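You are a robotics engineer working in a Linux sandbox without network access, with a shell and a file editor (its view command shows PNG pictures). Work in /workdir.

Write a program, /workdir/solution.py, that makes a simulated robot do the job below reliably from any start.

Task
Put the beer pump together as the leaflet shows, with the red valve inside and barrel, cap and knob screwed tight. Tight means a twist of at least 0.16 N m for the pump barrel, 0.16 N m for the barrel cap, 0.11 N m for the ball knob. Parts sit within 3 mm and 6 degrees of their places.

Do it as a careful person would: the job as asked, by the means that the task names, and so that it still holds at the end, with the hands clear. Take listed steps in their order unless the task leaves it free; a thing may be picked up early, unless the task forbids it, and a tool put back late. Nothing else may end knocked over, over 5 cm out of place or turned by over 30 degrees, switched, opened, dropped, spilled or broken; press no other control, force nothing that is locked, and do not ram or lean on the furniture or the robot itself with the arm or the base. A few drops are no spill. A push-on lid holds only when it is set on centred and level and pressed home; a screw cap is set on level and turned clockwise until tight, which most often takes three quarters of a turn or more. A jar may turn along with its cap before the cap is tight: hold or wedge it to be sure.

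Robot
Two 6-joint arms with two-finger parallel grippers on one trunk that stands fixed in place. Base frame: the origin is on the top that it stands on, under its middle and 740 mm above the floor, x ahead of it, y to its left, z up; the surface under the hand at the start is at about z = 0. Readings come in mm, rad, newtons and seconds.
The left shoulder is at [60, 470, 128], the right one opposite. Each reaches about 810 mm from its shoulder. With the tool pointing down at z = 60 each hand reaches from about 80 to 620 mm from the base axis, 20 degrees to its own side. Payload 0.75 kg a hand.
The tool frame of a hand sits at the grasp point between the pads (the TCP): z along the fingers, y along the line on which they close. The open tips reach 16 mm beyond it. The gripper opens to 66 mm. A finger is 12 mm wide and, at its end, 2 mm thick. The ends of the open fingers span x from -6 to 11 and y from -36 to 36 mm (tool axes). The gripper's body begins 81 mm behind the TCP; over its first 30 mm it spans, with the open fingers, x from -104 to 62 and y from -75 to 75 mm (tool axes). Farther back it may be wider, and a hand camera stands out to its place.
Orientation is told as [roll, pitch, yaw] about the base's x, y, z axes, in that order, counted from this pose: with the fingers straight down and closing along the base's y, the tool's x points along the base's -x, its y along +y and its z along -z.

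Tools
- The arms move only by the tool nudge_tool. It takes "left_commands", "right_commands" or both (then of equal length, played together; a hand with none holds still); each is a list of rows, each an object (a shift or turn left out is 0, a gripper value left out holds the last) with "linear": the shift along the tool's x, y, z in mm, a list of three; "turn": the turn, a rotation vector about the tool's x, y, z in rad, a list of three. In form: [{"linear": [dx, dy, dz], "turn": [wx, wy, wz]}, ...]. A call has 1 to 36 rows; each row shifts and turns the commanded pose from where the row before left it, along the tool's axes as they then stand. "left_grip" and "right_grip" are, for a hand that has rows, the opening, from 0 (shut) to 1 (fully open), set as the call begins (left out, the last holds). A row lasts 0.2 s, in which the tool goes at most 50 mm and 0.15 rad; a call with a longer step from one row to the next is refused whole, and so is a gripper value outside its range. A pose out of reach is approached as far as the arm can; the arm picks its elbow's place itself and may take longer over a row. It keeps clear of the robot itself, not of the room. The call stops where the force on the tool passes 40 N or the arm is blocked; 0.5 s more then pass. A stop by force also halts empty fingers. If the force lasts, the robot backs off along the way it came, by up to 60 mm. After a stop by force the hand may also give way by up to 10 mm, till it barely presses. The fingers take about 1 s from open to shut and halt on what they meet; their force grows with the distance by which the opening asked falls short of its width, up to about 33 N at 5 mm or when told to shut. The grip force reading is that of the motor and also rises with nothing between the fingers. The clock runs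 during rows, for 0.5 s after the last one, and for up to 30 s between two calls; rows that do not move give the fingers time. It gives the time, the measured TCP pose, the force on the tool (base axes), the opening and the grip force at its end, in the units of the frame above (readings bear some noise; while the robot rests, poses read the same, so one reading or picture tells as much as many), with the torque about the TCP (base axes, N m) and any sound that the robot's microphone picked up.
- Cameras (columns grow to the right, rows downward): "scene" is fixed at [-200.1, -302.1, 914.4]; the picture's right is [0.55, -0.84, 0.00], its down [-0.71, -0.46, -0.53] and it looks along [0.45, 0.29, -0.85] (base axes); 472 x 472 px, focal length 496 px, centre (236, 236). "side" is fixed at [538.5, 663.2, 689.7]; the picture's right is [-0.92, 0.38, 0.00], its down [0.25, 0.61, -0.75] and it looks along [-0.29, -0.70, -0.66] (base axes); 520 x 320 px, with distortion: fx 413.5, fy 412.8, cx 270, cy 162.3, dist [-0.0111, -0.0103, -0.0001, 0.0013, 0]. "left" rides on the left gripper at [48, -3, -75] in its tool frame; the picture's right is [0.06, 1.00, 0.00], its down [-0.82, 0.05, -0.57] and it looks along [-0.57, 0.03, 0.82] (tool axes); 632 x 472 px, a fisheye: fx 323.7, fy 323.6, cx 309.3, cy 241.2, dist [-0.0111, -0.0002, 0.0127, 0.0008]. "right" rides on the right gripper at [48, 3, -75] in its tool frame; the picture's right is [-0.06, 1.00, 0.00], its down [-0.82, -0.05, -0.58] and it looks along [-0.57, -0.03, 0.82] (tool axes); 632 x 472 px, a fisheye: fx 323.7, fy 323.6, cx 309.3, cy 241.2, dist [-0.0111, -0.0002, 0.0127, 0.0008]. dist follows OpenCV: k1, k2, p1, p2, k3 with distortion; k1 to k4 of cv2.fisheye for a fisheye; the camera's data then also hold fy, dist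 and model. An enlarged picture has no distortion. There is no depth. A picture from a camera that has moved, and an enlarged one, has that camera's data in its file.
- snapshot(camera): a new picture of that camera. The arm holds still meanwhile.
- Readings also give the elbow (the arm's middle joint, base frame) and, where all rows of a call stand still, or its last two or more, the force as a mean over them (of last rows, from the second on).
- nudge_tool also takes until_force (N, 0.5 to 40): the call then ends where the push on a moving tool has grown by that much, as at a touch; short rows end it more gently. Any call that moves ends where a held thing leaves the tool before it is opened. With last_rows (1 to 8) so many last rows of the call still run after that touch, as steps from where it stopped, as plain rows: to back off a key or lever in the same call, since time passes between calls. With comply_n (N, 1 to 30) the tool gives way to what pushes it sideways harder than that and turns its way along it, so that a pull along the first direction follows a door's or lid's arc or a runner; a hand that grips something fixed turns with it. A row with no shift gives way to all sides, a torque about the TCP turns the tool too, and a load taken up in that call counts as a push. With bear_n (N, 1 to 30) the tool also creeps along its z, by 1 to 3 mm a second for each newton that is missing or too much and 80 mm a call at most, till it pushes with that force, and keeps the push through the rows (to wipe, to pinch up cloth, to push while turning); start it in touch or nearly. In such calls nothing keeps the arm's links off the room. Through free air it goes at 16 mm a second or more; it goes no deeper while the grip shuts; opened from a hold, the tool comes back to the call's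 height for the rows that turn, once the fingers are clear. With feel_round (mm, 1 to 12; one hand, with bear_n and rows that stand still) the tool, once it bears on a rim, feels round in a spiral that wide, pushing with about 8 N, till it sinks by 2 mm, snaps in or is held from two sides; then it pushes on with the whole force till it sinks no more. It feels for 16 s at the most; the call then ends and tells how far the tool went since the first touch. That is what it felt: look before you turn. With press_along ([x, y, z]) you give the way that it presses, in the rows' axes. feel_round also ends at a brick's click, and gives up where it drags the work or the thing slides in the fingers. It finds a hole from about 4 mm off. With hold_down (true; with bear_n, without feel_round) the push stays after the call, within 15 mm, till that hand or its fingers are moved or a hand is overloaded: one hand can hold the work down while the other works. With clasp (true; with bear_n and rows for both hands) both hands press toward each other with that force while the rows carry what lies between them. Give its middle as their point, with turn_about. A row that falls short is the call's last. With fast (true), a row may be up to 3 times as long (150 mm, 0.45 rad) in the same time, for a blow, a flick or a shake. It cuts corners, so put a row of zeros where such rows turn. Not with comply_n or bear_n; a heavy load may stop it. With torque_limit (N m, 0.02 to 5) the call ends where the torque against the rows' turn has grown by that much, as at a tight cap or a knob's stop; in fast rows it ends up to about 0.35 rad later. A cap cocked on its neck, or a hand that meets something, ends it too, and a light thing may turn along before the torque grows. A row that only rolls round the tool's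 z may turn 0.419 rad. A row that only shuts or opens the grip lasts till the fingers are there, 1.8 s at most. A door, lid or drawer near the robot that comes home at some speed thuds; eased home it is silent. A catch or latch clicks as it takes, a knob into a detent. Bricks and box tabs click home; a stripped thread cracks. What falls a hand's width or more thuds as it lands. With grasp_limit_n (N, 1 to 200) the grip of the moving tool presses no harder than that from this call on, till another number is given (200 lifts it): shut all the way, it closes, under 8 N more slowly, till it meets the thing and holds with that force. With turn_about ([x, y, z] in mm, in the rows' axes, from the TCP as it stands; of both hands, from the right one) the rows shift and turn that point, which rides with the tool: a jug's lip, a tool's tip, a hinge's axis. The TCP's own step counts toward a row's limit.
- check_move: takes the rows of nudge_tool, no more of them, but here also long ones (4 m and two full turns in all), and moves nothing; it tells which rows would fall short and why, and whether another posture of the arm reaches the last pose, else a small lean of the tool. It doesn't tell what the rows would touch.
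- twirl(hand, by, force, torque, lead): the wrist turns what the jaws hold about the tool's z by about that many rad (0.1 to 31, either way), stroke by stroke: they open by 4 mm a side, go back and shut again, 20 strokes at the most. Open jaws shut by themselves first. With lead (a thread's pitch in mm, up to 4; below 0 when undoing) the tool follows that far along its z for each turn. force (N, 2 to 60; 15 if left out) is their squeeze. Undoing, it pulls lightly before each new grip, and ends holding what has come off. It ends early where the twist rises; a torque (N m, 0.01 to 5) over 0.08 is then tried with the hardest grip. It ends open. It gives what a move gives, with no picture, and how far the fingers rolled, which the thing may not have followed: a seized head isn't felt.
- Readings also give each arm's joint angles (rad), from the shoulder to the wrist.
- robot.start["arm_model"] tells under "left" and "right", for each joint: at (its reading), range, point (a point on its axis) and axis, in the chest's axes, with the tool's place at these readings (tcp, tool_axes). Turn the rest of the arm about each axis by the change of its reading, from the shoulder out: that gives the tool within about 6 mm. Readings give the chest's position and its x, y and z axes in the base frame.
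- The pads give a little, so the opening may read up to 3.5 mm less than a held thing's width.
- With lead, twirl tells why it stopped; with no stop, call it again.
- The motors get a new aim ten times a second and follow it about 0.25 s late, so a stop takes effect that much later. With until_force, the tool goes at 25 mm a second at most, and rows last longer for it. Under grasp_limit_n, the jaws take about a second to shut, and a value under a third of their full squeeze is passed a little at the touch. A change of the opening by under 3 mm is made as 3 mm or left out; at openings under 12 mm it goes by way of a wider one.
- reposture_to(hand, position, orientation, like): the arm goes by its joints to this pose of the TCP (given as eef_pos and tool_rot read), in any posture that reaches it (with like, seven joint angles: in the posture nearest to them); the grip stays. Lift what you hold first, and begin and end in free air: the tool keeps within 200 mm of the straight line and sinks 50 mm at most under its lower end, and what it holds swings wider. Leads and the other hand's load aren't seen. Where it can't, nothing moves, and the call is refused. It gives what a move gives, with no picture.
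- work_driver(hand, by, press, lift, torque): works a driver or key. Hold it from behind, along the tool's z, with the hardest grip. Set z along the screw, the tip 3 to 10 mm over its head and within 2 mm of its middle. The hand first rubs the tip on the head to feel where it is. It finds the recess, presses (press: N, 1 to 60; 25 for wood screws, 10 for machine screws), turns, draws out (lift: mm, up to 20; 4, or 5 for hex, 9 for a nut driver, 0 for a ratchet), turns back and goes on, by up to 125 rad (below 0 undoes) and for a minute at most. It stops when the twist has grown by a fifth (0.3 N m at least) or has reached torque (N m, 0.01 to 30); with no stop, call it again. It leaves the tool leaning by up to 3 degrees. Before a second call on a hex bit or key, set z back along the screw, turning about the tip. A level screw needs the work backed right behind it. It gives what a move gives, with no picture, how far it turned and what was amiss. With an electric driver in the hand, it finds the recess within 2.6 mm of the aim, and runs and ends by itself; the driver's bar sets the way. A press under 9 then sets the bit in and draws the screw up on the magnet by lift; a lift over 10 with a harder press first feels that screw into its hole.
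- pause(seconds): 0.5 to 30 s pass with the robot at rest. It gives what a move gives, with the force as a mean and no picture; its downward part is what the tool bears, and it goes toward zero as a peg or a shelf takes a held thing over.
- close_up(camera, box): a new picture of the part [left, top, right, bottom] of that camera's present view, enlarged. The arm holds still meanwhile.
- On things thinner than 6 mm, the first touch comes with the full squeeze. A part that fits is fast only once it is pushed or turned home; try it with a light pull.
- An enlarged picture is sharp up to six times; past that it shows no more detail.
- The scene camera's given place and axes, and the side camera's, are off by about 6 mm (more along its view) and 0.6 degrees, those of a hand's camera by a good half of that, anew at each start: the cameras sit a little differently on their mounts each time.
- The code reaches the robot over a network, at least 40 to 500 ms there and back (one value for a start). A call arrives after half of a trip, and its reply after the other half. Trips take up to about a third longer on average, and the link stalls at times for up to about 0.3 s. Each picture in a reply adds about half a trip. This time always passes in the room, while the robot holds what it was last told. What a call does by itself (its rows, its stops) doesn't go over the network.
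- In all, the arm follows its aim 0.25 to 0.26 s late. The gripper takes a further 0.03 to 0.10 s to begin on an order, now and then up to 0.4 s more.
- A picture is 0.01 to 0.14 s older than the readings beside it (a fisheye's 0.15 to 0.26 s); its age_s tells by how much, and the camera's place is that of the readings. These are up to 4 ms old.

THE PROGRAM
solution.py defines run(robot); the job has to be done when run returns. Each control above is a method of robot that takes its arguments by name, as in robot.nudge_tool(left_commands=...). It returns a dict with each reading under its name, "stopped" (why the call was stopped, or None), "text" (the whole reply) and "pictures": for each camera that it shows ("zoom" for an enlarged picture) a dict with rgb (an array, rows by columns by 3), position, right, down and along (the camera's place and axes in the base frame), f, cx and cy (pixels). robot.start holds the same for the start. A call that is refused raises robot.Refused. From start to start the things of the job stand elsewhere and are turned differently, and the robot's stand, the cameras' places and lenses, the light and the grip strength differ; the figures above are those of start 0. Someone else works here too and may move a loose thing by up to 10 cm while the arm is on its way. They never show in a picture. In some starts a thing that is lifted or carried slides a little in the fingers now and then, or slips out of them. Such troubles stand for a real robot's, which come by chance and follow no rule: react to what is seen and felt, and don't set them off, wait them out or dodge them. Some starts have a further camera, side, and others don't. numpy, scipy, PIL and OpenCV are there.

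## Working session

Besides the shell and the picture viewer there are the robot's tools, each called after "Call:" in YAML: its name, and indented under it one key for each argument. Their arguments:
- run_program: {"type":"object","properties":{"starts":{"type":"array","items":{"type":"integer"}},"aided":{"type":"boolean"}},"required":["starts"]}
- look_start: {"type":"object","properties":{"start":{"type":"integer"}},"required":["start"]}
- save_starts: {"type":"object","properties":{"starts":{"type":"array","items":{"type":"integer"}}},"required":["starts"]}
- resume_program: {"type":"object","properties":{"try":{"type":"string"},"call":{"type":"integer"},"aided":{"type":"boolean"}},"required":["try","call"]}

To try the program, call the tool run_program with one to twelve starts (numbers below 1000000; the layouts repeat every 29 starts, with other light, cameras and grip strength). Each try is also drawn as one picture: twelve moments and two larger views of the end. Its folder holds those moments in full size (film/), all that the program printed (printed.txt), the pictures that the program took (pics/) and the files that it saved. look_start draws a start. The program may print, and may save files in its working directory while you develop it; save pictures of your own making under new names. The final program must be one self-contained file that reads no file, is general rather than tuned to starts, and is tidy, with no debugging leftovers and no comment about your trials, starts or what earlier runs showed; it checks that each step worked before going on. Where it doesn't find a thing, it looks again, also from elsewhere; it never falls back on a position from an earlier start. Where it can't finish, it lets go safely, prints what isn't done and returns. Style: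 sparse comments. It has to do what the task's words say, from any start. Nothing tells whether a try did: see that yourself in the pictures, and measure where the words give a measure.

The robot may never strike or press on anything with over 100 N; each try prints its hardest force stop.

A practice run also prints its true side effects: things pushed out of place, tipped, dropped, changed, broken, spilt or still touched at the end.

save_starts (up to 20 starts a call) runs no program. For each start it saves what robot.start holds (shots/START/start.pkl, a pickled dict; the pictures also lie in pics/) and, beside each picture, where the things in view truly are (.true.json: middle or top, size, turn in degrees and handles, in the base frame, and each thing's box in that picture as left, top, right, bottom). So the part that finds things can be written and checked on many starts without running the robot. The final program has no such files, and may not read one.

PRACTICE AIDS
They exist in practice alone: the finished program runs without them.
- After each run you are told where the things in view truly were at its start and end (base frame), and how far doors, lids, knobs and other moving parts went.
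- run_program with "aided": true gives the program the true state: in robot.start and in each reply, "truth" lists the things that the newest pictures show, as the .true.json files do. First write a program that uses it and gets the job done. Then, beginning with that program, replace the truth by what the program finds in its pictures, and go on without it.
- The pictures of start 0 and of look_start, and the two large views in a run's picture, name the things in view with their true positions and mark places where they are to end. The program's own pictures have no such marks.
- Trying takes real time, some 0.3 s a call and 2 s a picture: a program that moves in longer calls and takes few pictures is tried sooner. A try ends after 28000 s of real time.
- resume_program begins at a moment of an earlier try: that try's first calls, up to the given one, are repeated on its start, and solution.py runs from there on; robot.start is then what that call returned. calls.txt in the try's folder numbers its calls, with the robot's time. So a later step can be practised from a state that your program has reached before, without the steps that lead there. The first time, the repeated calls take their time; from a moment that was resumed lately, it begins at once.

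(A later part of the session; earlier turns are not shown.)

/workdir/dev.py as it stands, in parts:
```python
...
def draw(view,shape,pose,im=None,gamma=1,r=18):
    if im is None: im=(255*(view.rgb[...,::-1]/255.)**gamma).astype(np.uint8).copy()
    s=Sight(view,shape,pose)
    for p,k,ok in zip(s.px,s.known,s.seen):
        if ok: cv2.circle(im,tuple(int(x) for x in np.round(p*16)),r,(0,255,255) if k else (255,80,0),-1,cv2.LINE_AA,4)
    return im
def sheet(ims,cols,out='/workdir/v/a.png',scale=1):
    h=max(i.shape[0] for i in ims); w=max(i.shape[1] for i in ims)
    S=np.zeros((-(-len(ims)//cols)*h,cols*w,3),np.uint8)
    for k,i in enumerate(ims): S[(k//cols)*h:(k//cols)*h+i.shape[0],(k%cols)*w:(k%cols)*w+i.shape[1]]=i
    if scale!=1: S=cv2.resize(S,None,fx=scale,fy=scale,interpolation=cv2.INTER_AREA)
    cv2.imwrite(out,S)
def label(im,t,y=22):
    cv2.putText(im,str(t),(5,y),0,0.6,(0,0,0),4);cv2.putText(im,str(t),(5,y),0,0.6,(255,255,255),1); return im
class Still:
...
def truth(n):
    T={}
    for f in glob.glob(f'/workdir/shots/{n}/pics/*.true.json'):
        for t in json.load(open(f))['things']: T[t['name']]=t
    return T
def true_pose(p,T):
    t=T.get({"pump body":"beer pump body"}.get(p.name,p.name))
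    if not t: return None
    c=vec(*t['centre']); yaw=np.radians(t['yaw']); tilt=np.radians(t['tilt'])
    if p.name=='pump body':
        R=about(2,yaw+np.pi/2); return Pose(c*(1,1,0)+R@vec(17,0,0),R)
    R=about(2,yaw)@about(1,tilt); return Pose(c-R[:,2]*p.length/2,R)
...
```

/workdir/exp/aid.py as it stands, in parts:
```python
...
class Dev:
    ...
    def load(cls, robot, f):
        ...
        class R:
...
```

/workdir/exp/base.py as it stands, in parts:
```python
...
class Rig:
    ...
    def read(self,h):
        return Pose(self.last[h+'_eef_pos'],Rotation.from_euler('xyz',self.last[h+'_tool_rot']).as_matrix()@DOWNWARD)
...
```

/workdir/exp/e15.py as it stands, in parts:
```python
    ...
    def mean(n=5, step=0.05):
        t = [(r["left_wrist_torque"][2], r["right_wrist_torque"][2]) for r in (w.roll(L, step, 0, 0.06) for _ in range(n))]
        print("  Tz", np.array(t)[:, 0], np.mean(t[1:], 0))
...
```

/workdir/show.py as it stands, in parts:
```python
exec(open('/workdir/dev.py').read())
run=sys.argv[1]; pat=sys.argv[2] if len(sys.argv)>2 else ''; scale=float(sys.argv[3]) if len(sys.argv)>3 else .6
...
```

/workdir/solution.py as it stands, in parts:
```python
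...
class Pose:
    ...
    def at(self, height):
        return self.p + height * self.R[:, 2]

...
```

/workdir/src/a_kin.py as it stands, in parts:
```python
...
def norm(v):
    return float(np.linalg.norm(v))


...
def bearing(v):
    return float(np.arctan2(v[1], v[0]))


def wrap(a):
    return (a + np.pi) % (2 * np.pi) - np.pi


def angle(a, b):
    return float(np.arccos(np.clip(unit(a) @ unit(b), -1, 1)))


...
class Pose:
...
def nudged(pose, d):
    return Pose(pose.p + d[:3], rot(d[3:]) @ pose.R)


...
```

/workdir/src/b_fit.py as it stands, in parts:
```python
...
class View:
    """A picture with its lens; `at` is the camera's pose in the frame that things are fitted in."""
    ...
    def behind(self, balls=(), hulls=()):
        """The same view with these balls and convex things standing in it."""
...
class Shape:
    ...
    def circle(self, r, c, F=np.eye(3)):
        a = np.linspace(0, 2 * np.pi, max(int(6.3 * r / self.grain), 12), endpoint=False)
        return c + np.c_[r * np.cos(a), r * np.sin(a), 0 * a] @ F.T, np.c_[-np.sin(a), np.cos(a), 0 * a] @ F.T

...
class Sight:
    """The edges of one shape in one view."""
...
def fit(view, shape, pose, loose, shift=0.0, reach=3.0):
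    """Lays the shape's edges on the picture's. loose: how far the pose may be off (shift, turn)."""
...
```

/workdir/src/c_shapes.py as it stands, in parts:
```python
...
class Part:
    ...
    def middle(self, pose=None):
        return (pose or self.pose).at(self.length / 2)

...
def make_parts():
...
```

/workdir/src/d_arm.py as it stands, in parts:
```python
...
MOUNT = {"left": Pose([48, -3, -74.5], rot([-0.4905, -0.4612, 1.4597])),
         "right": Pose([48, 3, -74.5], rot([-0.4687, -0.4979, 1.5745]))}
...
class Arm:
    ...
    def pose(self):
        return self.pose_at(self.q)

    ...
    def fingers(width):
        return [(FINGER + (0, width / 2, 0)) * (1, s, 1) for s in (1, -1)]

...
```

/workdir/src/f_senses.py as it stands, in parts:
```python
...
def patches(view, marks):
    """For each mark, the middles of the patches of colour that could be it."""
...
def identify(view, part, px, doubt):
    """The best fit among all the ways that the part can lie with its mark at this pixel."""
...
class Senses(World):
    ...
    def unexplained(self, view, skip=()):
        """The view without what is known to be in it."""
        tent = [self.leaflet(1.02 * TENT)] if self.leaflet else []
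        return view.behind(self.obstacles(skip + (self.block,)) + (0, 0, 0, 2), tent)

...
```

```bash
cd /workdir && cat > /tmp/t3.py <<'E'
exec(open('/workdir/dev.py').read())
ims=[]; rng=eval(sys.argv[1])
for n in rng:
    w=Senses(Still(n)); T=truth(n)
    for v in w.overviews:
        t0=time.time(); im=v.rgb[...,::-1].copy(); out=[]
        for p in w.parts: p.pose=None
        for p in [w.body,w.barrel,w.valve,w.plunger,w.cap,w.knob,w.block]:
            bare=w.unexplained(v); P=true_pose(p,T)
            mids=patches(bare,[p.mark])[0]
            fits=sorted([identify(bare,p,px,45) for px in mids],key=lambda F:-F.score)
            vis=P and Sight(bare,p.shape,P).seen.mean()
            for px in mids: cv2.circle(im,tuple(int(x) for x in px),4,(255,0,255),1)
            for F in fits:
                d=norm(p.middle(F.pose)-p.middle(P)) if P else -1
                ok=F.share>.4 and F.shown>.4
                right=d<50
                if ok and right and not p.pose:
                    p.pose=F.pose; draw(bare,p.shape,F.pose,im,r=12)
                    a=angle(F.pose.z,P.z) if p.seat else abs(wrap(bearing(F.pose.R[:,0])-bearing(P.R[:,0])))
                    out.append('%s %.2f%s'%(p.name.split()[1],F.share,' TURN%.1f'%a if a>.35 else ''))
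                elif ok and not right: out.append('FALSE %s %.2f/%.0f'%(p.name.split()[1],F.share,F.score))
            if not p.pose and vis and vis>.75: out.append('MISS %s(%d) %s'%(p.name.split()[1],len(mids),['%.2f'%F.share for F in fits]))
        print(n,v.arm.hand[0],', '.join(out),'%.0fs'%(time.time()-t0),flush=True); ims.append(label(im[:300],n))
pickle.dump(ims,open('/tmp/ims%d.pkl'%rng[0],'wb'))
E
export OMP_NUM_THREADS=1 OPENBLAS_NUM_THREADS=1; python /tmp/t3.py "range(0,15)" > /tmp/o1 & python /tmp/t3.py "range(15,29)" > /tmp/o2; wait; cat /tmp/o1 /tmp/o2
```

```text
0 l body 0.93, barrel 0.65 TURN3.0, valve 0.94, plunger 0.78, FALSE knob 0.81/50, block 0.77 TURN3.1 13s
0 r body 0.91, barrel 0.88, valve 0.98 TURN1.7, FALSE cap 0.71/71, FALSE knob 0.71/37, block 0.85 TURN3.1 17s
1 l body 0.91, plunger 0.85, FALSE plunger 0.44/26, cap 0.95, block 0.65 TURN3.1 13s
1 r body 0.92, barrel 0.87, cap 0.88, FALSE cap 0.64/136, knob 1.00 TURN1.6, block 0.76 TURN3.1 15s
2 l body 0.94, barrel 0.87, valve 0.95, plunger 0.73, cap 0.94, FALSE cap 0.62/123, knob 0.90 TURN1.6, block 0.75 TURN3.1, FALSE block 0.41/35 17s
2 r body 0.95, barrel 0.76, FALSE cap 0.57/105, cap 0.56 TURN1.5, knob 1.00 TURN1.6 17s
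3 l barrel 0.94, FALSE plunger 0.45/29, cap 0.71 TURN1.5, FALSE cap 0.62/78, knob 0.91 TURN1.5, FALSE knob 0.51/30, block 0.77 TURN3.1 21s
3 r body 0.94, barrel 0.86 TURN3.0, plunger 0.71, cap 0.93 17s
4 l body 0.92, FALSE body 0.51/65, valve 1.00, plunger 0.93, FALSE plunger 0.48/48, cap 0.90 TURN1.7, FALSE cap 0.68/97, knob 0.91 TURN1.0, block 0.76 TURN3.1 20s
4 r FALSE barrel 0.63/114, FALSE barrel 0.49/60, FALSE plunger 0.61/137, cap 0.95 13s
5 l barrel 0.92, valve 0.95, FALSE cap 0.52/51, FALSE knob 0.51/40, block 0.77 TURN3.1 15s
5 r body 0.95, barrel 0.91, valve 0.93, FALSE cap 0.58/104, knob 1.00 TURN1.5 15s
6 l body 0.93, barrel 0.81, plunger 0.61, block 0.72 TURN3.1 16s
6 r body 0.95, barrel 0.88, plunger 0.76, cap 0.95 14s
7 l body 0.82, FALSE knob 0.62/28, block 0.76 TURN3.1, FALSE block 0.43/20 10s
7 r body 0.92, barrel 0.90, FALSE cap 0.70/74 12s
8 l MISS valve(0) [], FALSE plunger 0.49/45, FALSE plunger 0.49/44, FALSE cap 0.55/82, knob 1.00 TURN1.5, FALSE block 0.41/18 14s
8 r valve 0.85 TURN1.6, FALSE plunger 0.58/76, cap 0.93, FALSE cap 0.55/93, knob 0.94 TURN1.6 16s
9 l body 0.96, FALSE body 0.60/118, cap 0.93, FALSE cap 0.64/137, knob 1.00 TURN1.5, block 0.78 TURN3.1 14s
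9 r body 0.90, valve 0.96, cap 0.93, FALSE cap 0.59/83, FALSE cap 0.72/77, knob 1.00 TURN1.5, FALSE knob 0.57/37, block 0.80 TURN3.1 20s
10 l body 0.89, FALSE body 0.54/82, valve 1.00, plunger 0.63, cap 0.87 TURN3.1, FALSE cap 0.62/79, knob 0.81 TURN2.0, block 0.68 TURN3.1 15s
10 r body 0.93, valve 0.98, cap 0.93, FALSE cap 0.76/140, knob 1.00 TURN1.5, block 0.75 TURN3.1 17s
11 l body 0.94, plunger 0.81, block 0.77 TURN3.1 10s
11 r body 0.97, barrel 0.85, FALSE barrel 0.43/35, FALSE plunger 0.47/60, FALSE knob 0.52/42 9s
12 l body 0.95, valve 1.00, FALSE plunger 0.51/48, FALSE cap 0.63/111, knob 1.00 TURN1.5, block 0.75 TURN3.1 14s
12 r body 0.96, valve 0.98, plunger 0.79, cap 0.94, FALSE cap 0.57/77, knob 1.00 TURN1.6, block 0.92 TURN3.1 14s
13 l body 0.91, valve 0.99, plunger 0.92, cap 0.95, FALSE cap 0.53/36, FALSE knob 0.65/30, block 0.68 TURN3.1 14s
13 r body 0.88, barrel 0.74, plunger 0.57, cap 0.94, block 0.75 TURN3.1, FALSE block 0.44/52 18s
14 l body 0.87, valve 0.98, FALSE cap 0.69/144, knob 0.92 TURN1.5, block 0.69 TURN3.1 9s
14 r body 0.85, valve 0.88, cap 0.95, FALSE cap 0.49/53, knob 1.00 TURN1.5 15s
15 l body 0.96, barrel 0.91, FALSE plunger 0.41/19, FALSE cap 0.73/147, knob 0.83 TURN1.5, block 0.71 TURN3.1 16s
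15 r body 0.96, barrel 0.89, FALSE plunger 0.45/52, cap 0.97, FALSE cap 0.45/47, knob 1.00 TURN1.5 18s
16 l body 0.95, valve 1.00, cap 0.95, FALSE cap 0.52/76, knob 0.92 TURN1.6, block 0.72 TURN3.1 18s
16 r body 0.95, valve 0.90, FALSE plunger 0.44/28, cap 0.91, FALSE cap 0.55/73, knob 1.00 TURN1.6, block 0.84 TURN3.1 16s
17 l body 0.92, FALSE body 0.49/61, valve 0.90, plunger 0.53, cap 0.93, block 0.72 TURN3.1, FALSE block 0.41/38 13s
17 r body 0.87, barrel 0.87, cap 0.81, block 0.79 TURN3.1 14s
18 l body 0.95, FALSE cap 0.57/103, FALSE cap 0.63/66, FALSE cap 0.63/53, knob 1.00 TURN1.5, FALSE knob 0.61/25, block 0.63 TURN3.1 20s
18 r body 0.92, barrel 0.84, valve 0.94 TURN1.6, FALSE cap 0.55/75, knob 0.97 TURN1.6, block 0.82 TURN3.1 16s
19 l body 0.91, FALSE body 0.45/70, barrel 0.78, FALSE valve 0.97/110, cap 0.92, FALSE cap 0.63/128, knob 0.85 TURN1.4, block 0.75 TURN3.0 19s
19 r body 0.93, barrel 0.83, valve 0.91 TURN1.3, cap 0.90, FALSE cap 0.54/90, knob 0.99 TURN1.5, block 0.86 TURN3.1 23s
20 l body 0.94, barrel 0.92, plunger 0.78, cap 0.92, FALSE cap 0.64/57, FALSE knob 0.62/29, block 0.73 TURN3.1 24s
20 r body 0.90, barrel 0.87, cap 0.94, FALSE cap 0.62/102, knob 0.87 TURN1.5 17s
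21 l body 0.97, valve 0.86, cap 0.95, FALSE knob 0.72/38, block 0.75 TURN3.1 18s
21 r body 0.89, plunger 0.71, cap 0.90 17s
22 l body 0.95, FALSE plunger 0.40/17, cap 0.96, FALSE knob 0.64/44, FALSE knob 0.50/21, block 0.71 TURN3.1 16s
22 r body 0.96, FALSE plunger 0.49/63, cap 0.92 11s
23 l body 0.89, barrel 0.84, valve 0.97, FALSE cap 0.71/127, knob 0.88 TURN2.2, block 0.74 TURN3.1 20s
23 r body 0.89, barrel 0.68, FALSE cap 0.54/67, knob 1.00 TURN1.5, block 0.77 TURN3.1 13s
24 l body 0.95, barrel 0.93, block 0.72 TURN3.1 8s
24 r body 0.95, barrel 0.86, FALSE barrel 0.61/119, cap 0.84 17s
25 l body 0.96, plunger 0.76, cap 0.93, block 0.72 TURN3.1 11s
25 r body 0.85, FALSE plunger 0.61/117, FALSE cap 0.65/143, knob 0.87 TURN1.6, FALSE knob 0.61/42 13s
26 l body 0.64, barrel 0.88, valve 0.99, FALSE cap 0.64/89, FALSE cap 0.49/65, knob 1.00 TURN1.5, FALSE knob 0.83/49, block 0.69 TURN3.1 11s
26 r body 0.95, barrel 0.89, valve 0.94 TURN1.3, plunger 0.75, cap 0.95, FALSE cap 0.59/112, knob 1.00 TURN1.6, block 0.88 TURN3.1 15s
27 l body 0.90, FALSE body 0.45/51, barrel 0.91, valve 0.97, cap 0.93, FALSE cap 0.63/93, knob 0.67 TURN1.5, block 0.75 TURN3.1 16s
27 r body 0.99, barrel 0.89, FALSE barrel 0.61/110, FALSE barrel 0.61/110, FALSE barrel 0.46/49, cap 0.80, FALSE cap 0.73/64, FALSE cap 0.44/48, FALSE knob 0.46/26 26s
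28 l barrel 0.90, valve 0.94, FALSE plunger 0.66/182, MISS plunger(2) ['0.66', '0.33'], FALSE cap 0.66/125, knob 0.99 TURN1.5 16s
28 r barrel 0.77, plunger 0.70, cap 0.92, FALSE cap 0.57/103, knob 1.00 TURN1.6, block 0.80 TURN3.1 15s
```

```bash
cd /workdir && python - <<'E'
exec(open('/workdir/dev.py').read())
ims=pickle.load(open('/tmp/ims0.pkl','rb'))
sheet([ims[i] for i in (0,1,4,5,8,18,20,21,24,25,26,27)],3)
E
```

```text
(no output)
```

View /workdir/v/a.png

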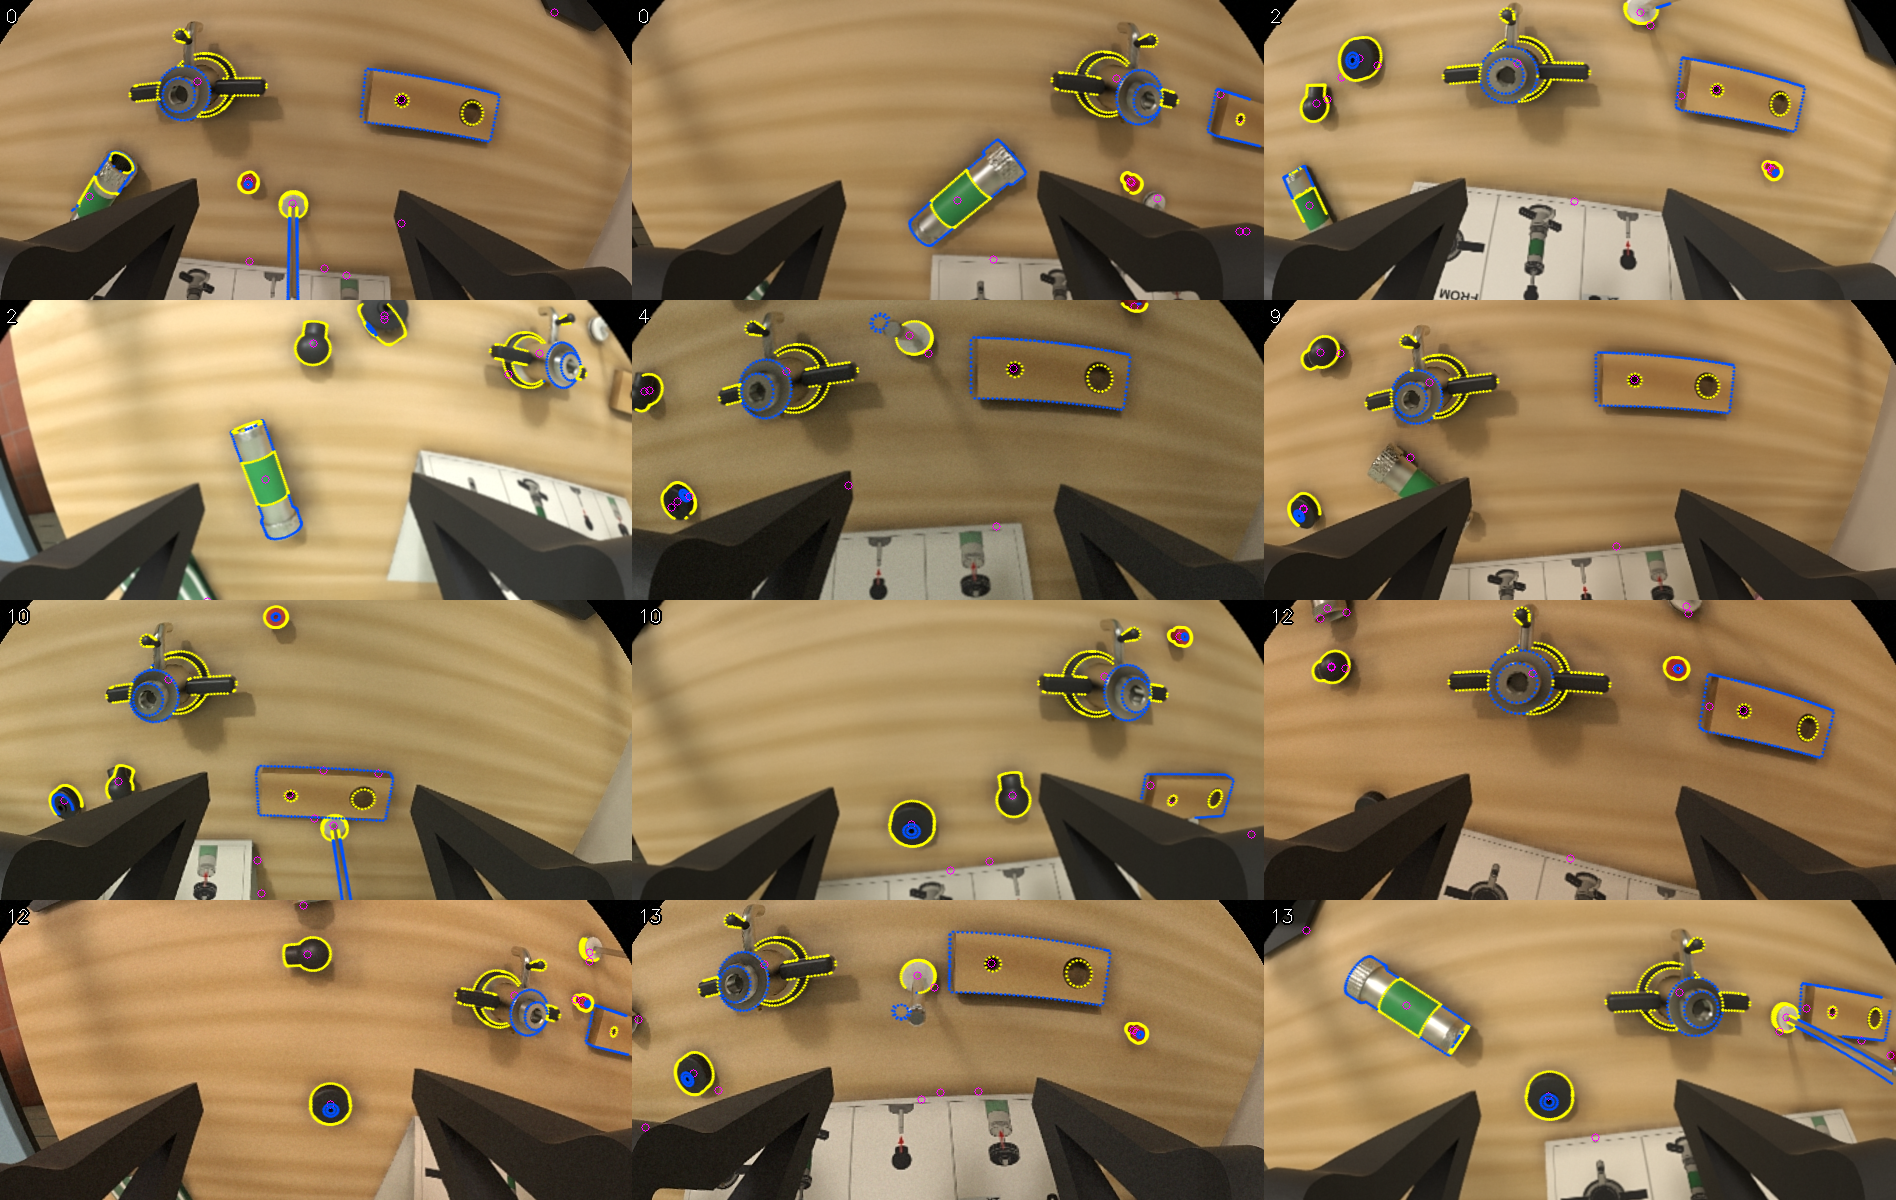

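```bash
cd /workdir && cat > /tmp/t4.py <<'E'
exec(open('/workdir/dev.py').read())
P={p.name:p for p in make_parts()}; ims=[]
for run in ('015','016','021','023','024','027'):
    for f in sorted(glob.glob(f'/workdir/runs/{run}_start0/rec*.pkl')):
        d=pickle.load(open(f,'rb'))
        if not d['tag'].startswith('held'): continue
        p=P[d['tag'][5:]]; M=nudged(MOUNT[d['hand']],d['errors'][10:16])
        v=View(d['pic'],M).behind((),Arm.fingers(d['width'])); pr=Pose(*d['prior'])
        im=None
        for tilt in (0.003,0.08):
            F=fit(v,p.shape,pr,[3,.5,3,.01,tilt,.02],3)
            print(run,d['tag'],tilt,'%.2f %.2f'%(F.share,F.shown),F.pose.p-pr.p,(F.pose.z-pr.z).round(3), F.pose.at(p.holds[0][0])-pr.at(p.holds[0][0]))
            if tilt<.01: ims.append(label(draw(v,p.shape,F.pose,gamma=.7,r=24),run+d['tag']))
sheet(ims,4,scale=.7)
E
python /tmp/t4.py
```

```text
015 held check valve 0.003 0.90 0.54 [ 0.76 -0.16 -0.8 ] [-0. -0.  0.] [ 0.75 -0.19 -0.8 ]
015 held check valve 0.08 0.90 0.54 [ 0.77 -0.16 -0.61] [-0.01 -0.    0.  ] [ 0.59 -0.2  -0.61]
015 held check valve 0.003 0.95 0.53 [ 0.84 -0.14 -0.91] [-0. -0.  0.] [ 0.83 -0.18 -0.91]
015 held check valve 0.08 0.93 0.54 [ 0.85 -0.15 -0.7 ] [-0.01 -0.    0.  ] [ 0.67 -0.2  -0.7 ]
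016 held pump barrel 0.003 0.87 0.58 [ 0.55  0.01 -3.09] [ 0.   -0.01 -0.  ] [ 0.56 -0.5  -3.14]
016 held pump barrel 0.08 0.87 0.57 [-0.04 -0.   -1.69] [ 0.   -0.01 -0.02] [ 0.43 -0.57 -3.49]
016 held pump barrel 0.003 0.70 0.84 [-1.49 -0.54 -2.02] [-0.  0. -0.] [-1.51 -0.48 -2.02]
016 held pump barrel 0.08 0.70 0.83 [-1.58 -0.65 -2.89] [0.01 0.   0.  ] [-1.07 -0.37 -2.89]
016 held pump barrel 0.003 0.77 0.82 [ 0.33 -0.41 -1.36] [-0.    0.01 -0.  ] [ 0.21  0.27 -1.36]
016 held pump barrel 0.08 0.78 0.82 [ 0.38 -0.4  -1.31] [-0.    0.01 -0.  ] [ 0.17  0.26 -1.31]
021 held pump barrel 0.003 0.82 0.85 [-1.07 -0.47 -1.87] [-0.  0.  0.] [-1.23 -0.38 -1.87]
021 held pump barrel 0.08 0.79 0.86 [-0.99 -0.48 -1.81] [-0.  0.  0.] [-1.28 -0.37 -1.81]
021 held pump barrel 0.003 0.77 0.84 [-0.63  0.12 -3.  ] [-0.   -0.01  0.  ] [-0.77 -0.38 -3.  ]
021 held pump barrel 0.08 0.78 0.85 [-0.51  0.01 -1.93] [-0.01 -0.    0.  ] [-1.27 -0.29 -1.93]
023 held pump plunger 0.003 0.85 0.82 [ 0.32  0.55 -1.21] [-0.   -0.01  0.  ] [ 0.19 -0.23 -1.21]
023 held pump plunger 0.08 0.84 0.82 [ 0.25  0.57 -0.58] [-0.01 -0.01  0.  ] [-0.44 -0.24 -0.58]
024 held barrel cap 0.003 0.84 0.52 [ 0.58 -0.02 -0.27] [ 0.   -0.01  0.  ] [ 0.58 -0.07 -0.27]
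024 held barrel cap 0.08 0.78 0.54 [ 0.13 -0.01  0.08] [ 0.01 -0.01  0.  ] [ 0.27 -0.06  0.1 ]
024 held ball knob 0.003 1.00 0.46 [-0.77 -0.16 -2.15] [-0.   -0.01 -0.  ] [-0.77 -0.28 -2.15]
024 held ball knob 0.08 1.00 0.46 [-0.28 -0.16 -1.62] [-0.02 -0.   -0.02] [-0.77 -0.28 -2.16]
024 held barrel cap 0.003 0.92 0.39 [ 0.35 -0.22 -1.89] [ 0. -0. -0.] [ 0.35 -0.22 -1.89]
024 held barrel cap 0.08 0.94 0.39 [ 0.26 -0.23 -1.82] [ 0. -0. -0.] [ 0.29 -0.24 -1.82]
```

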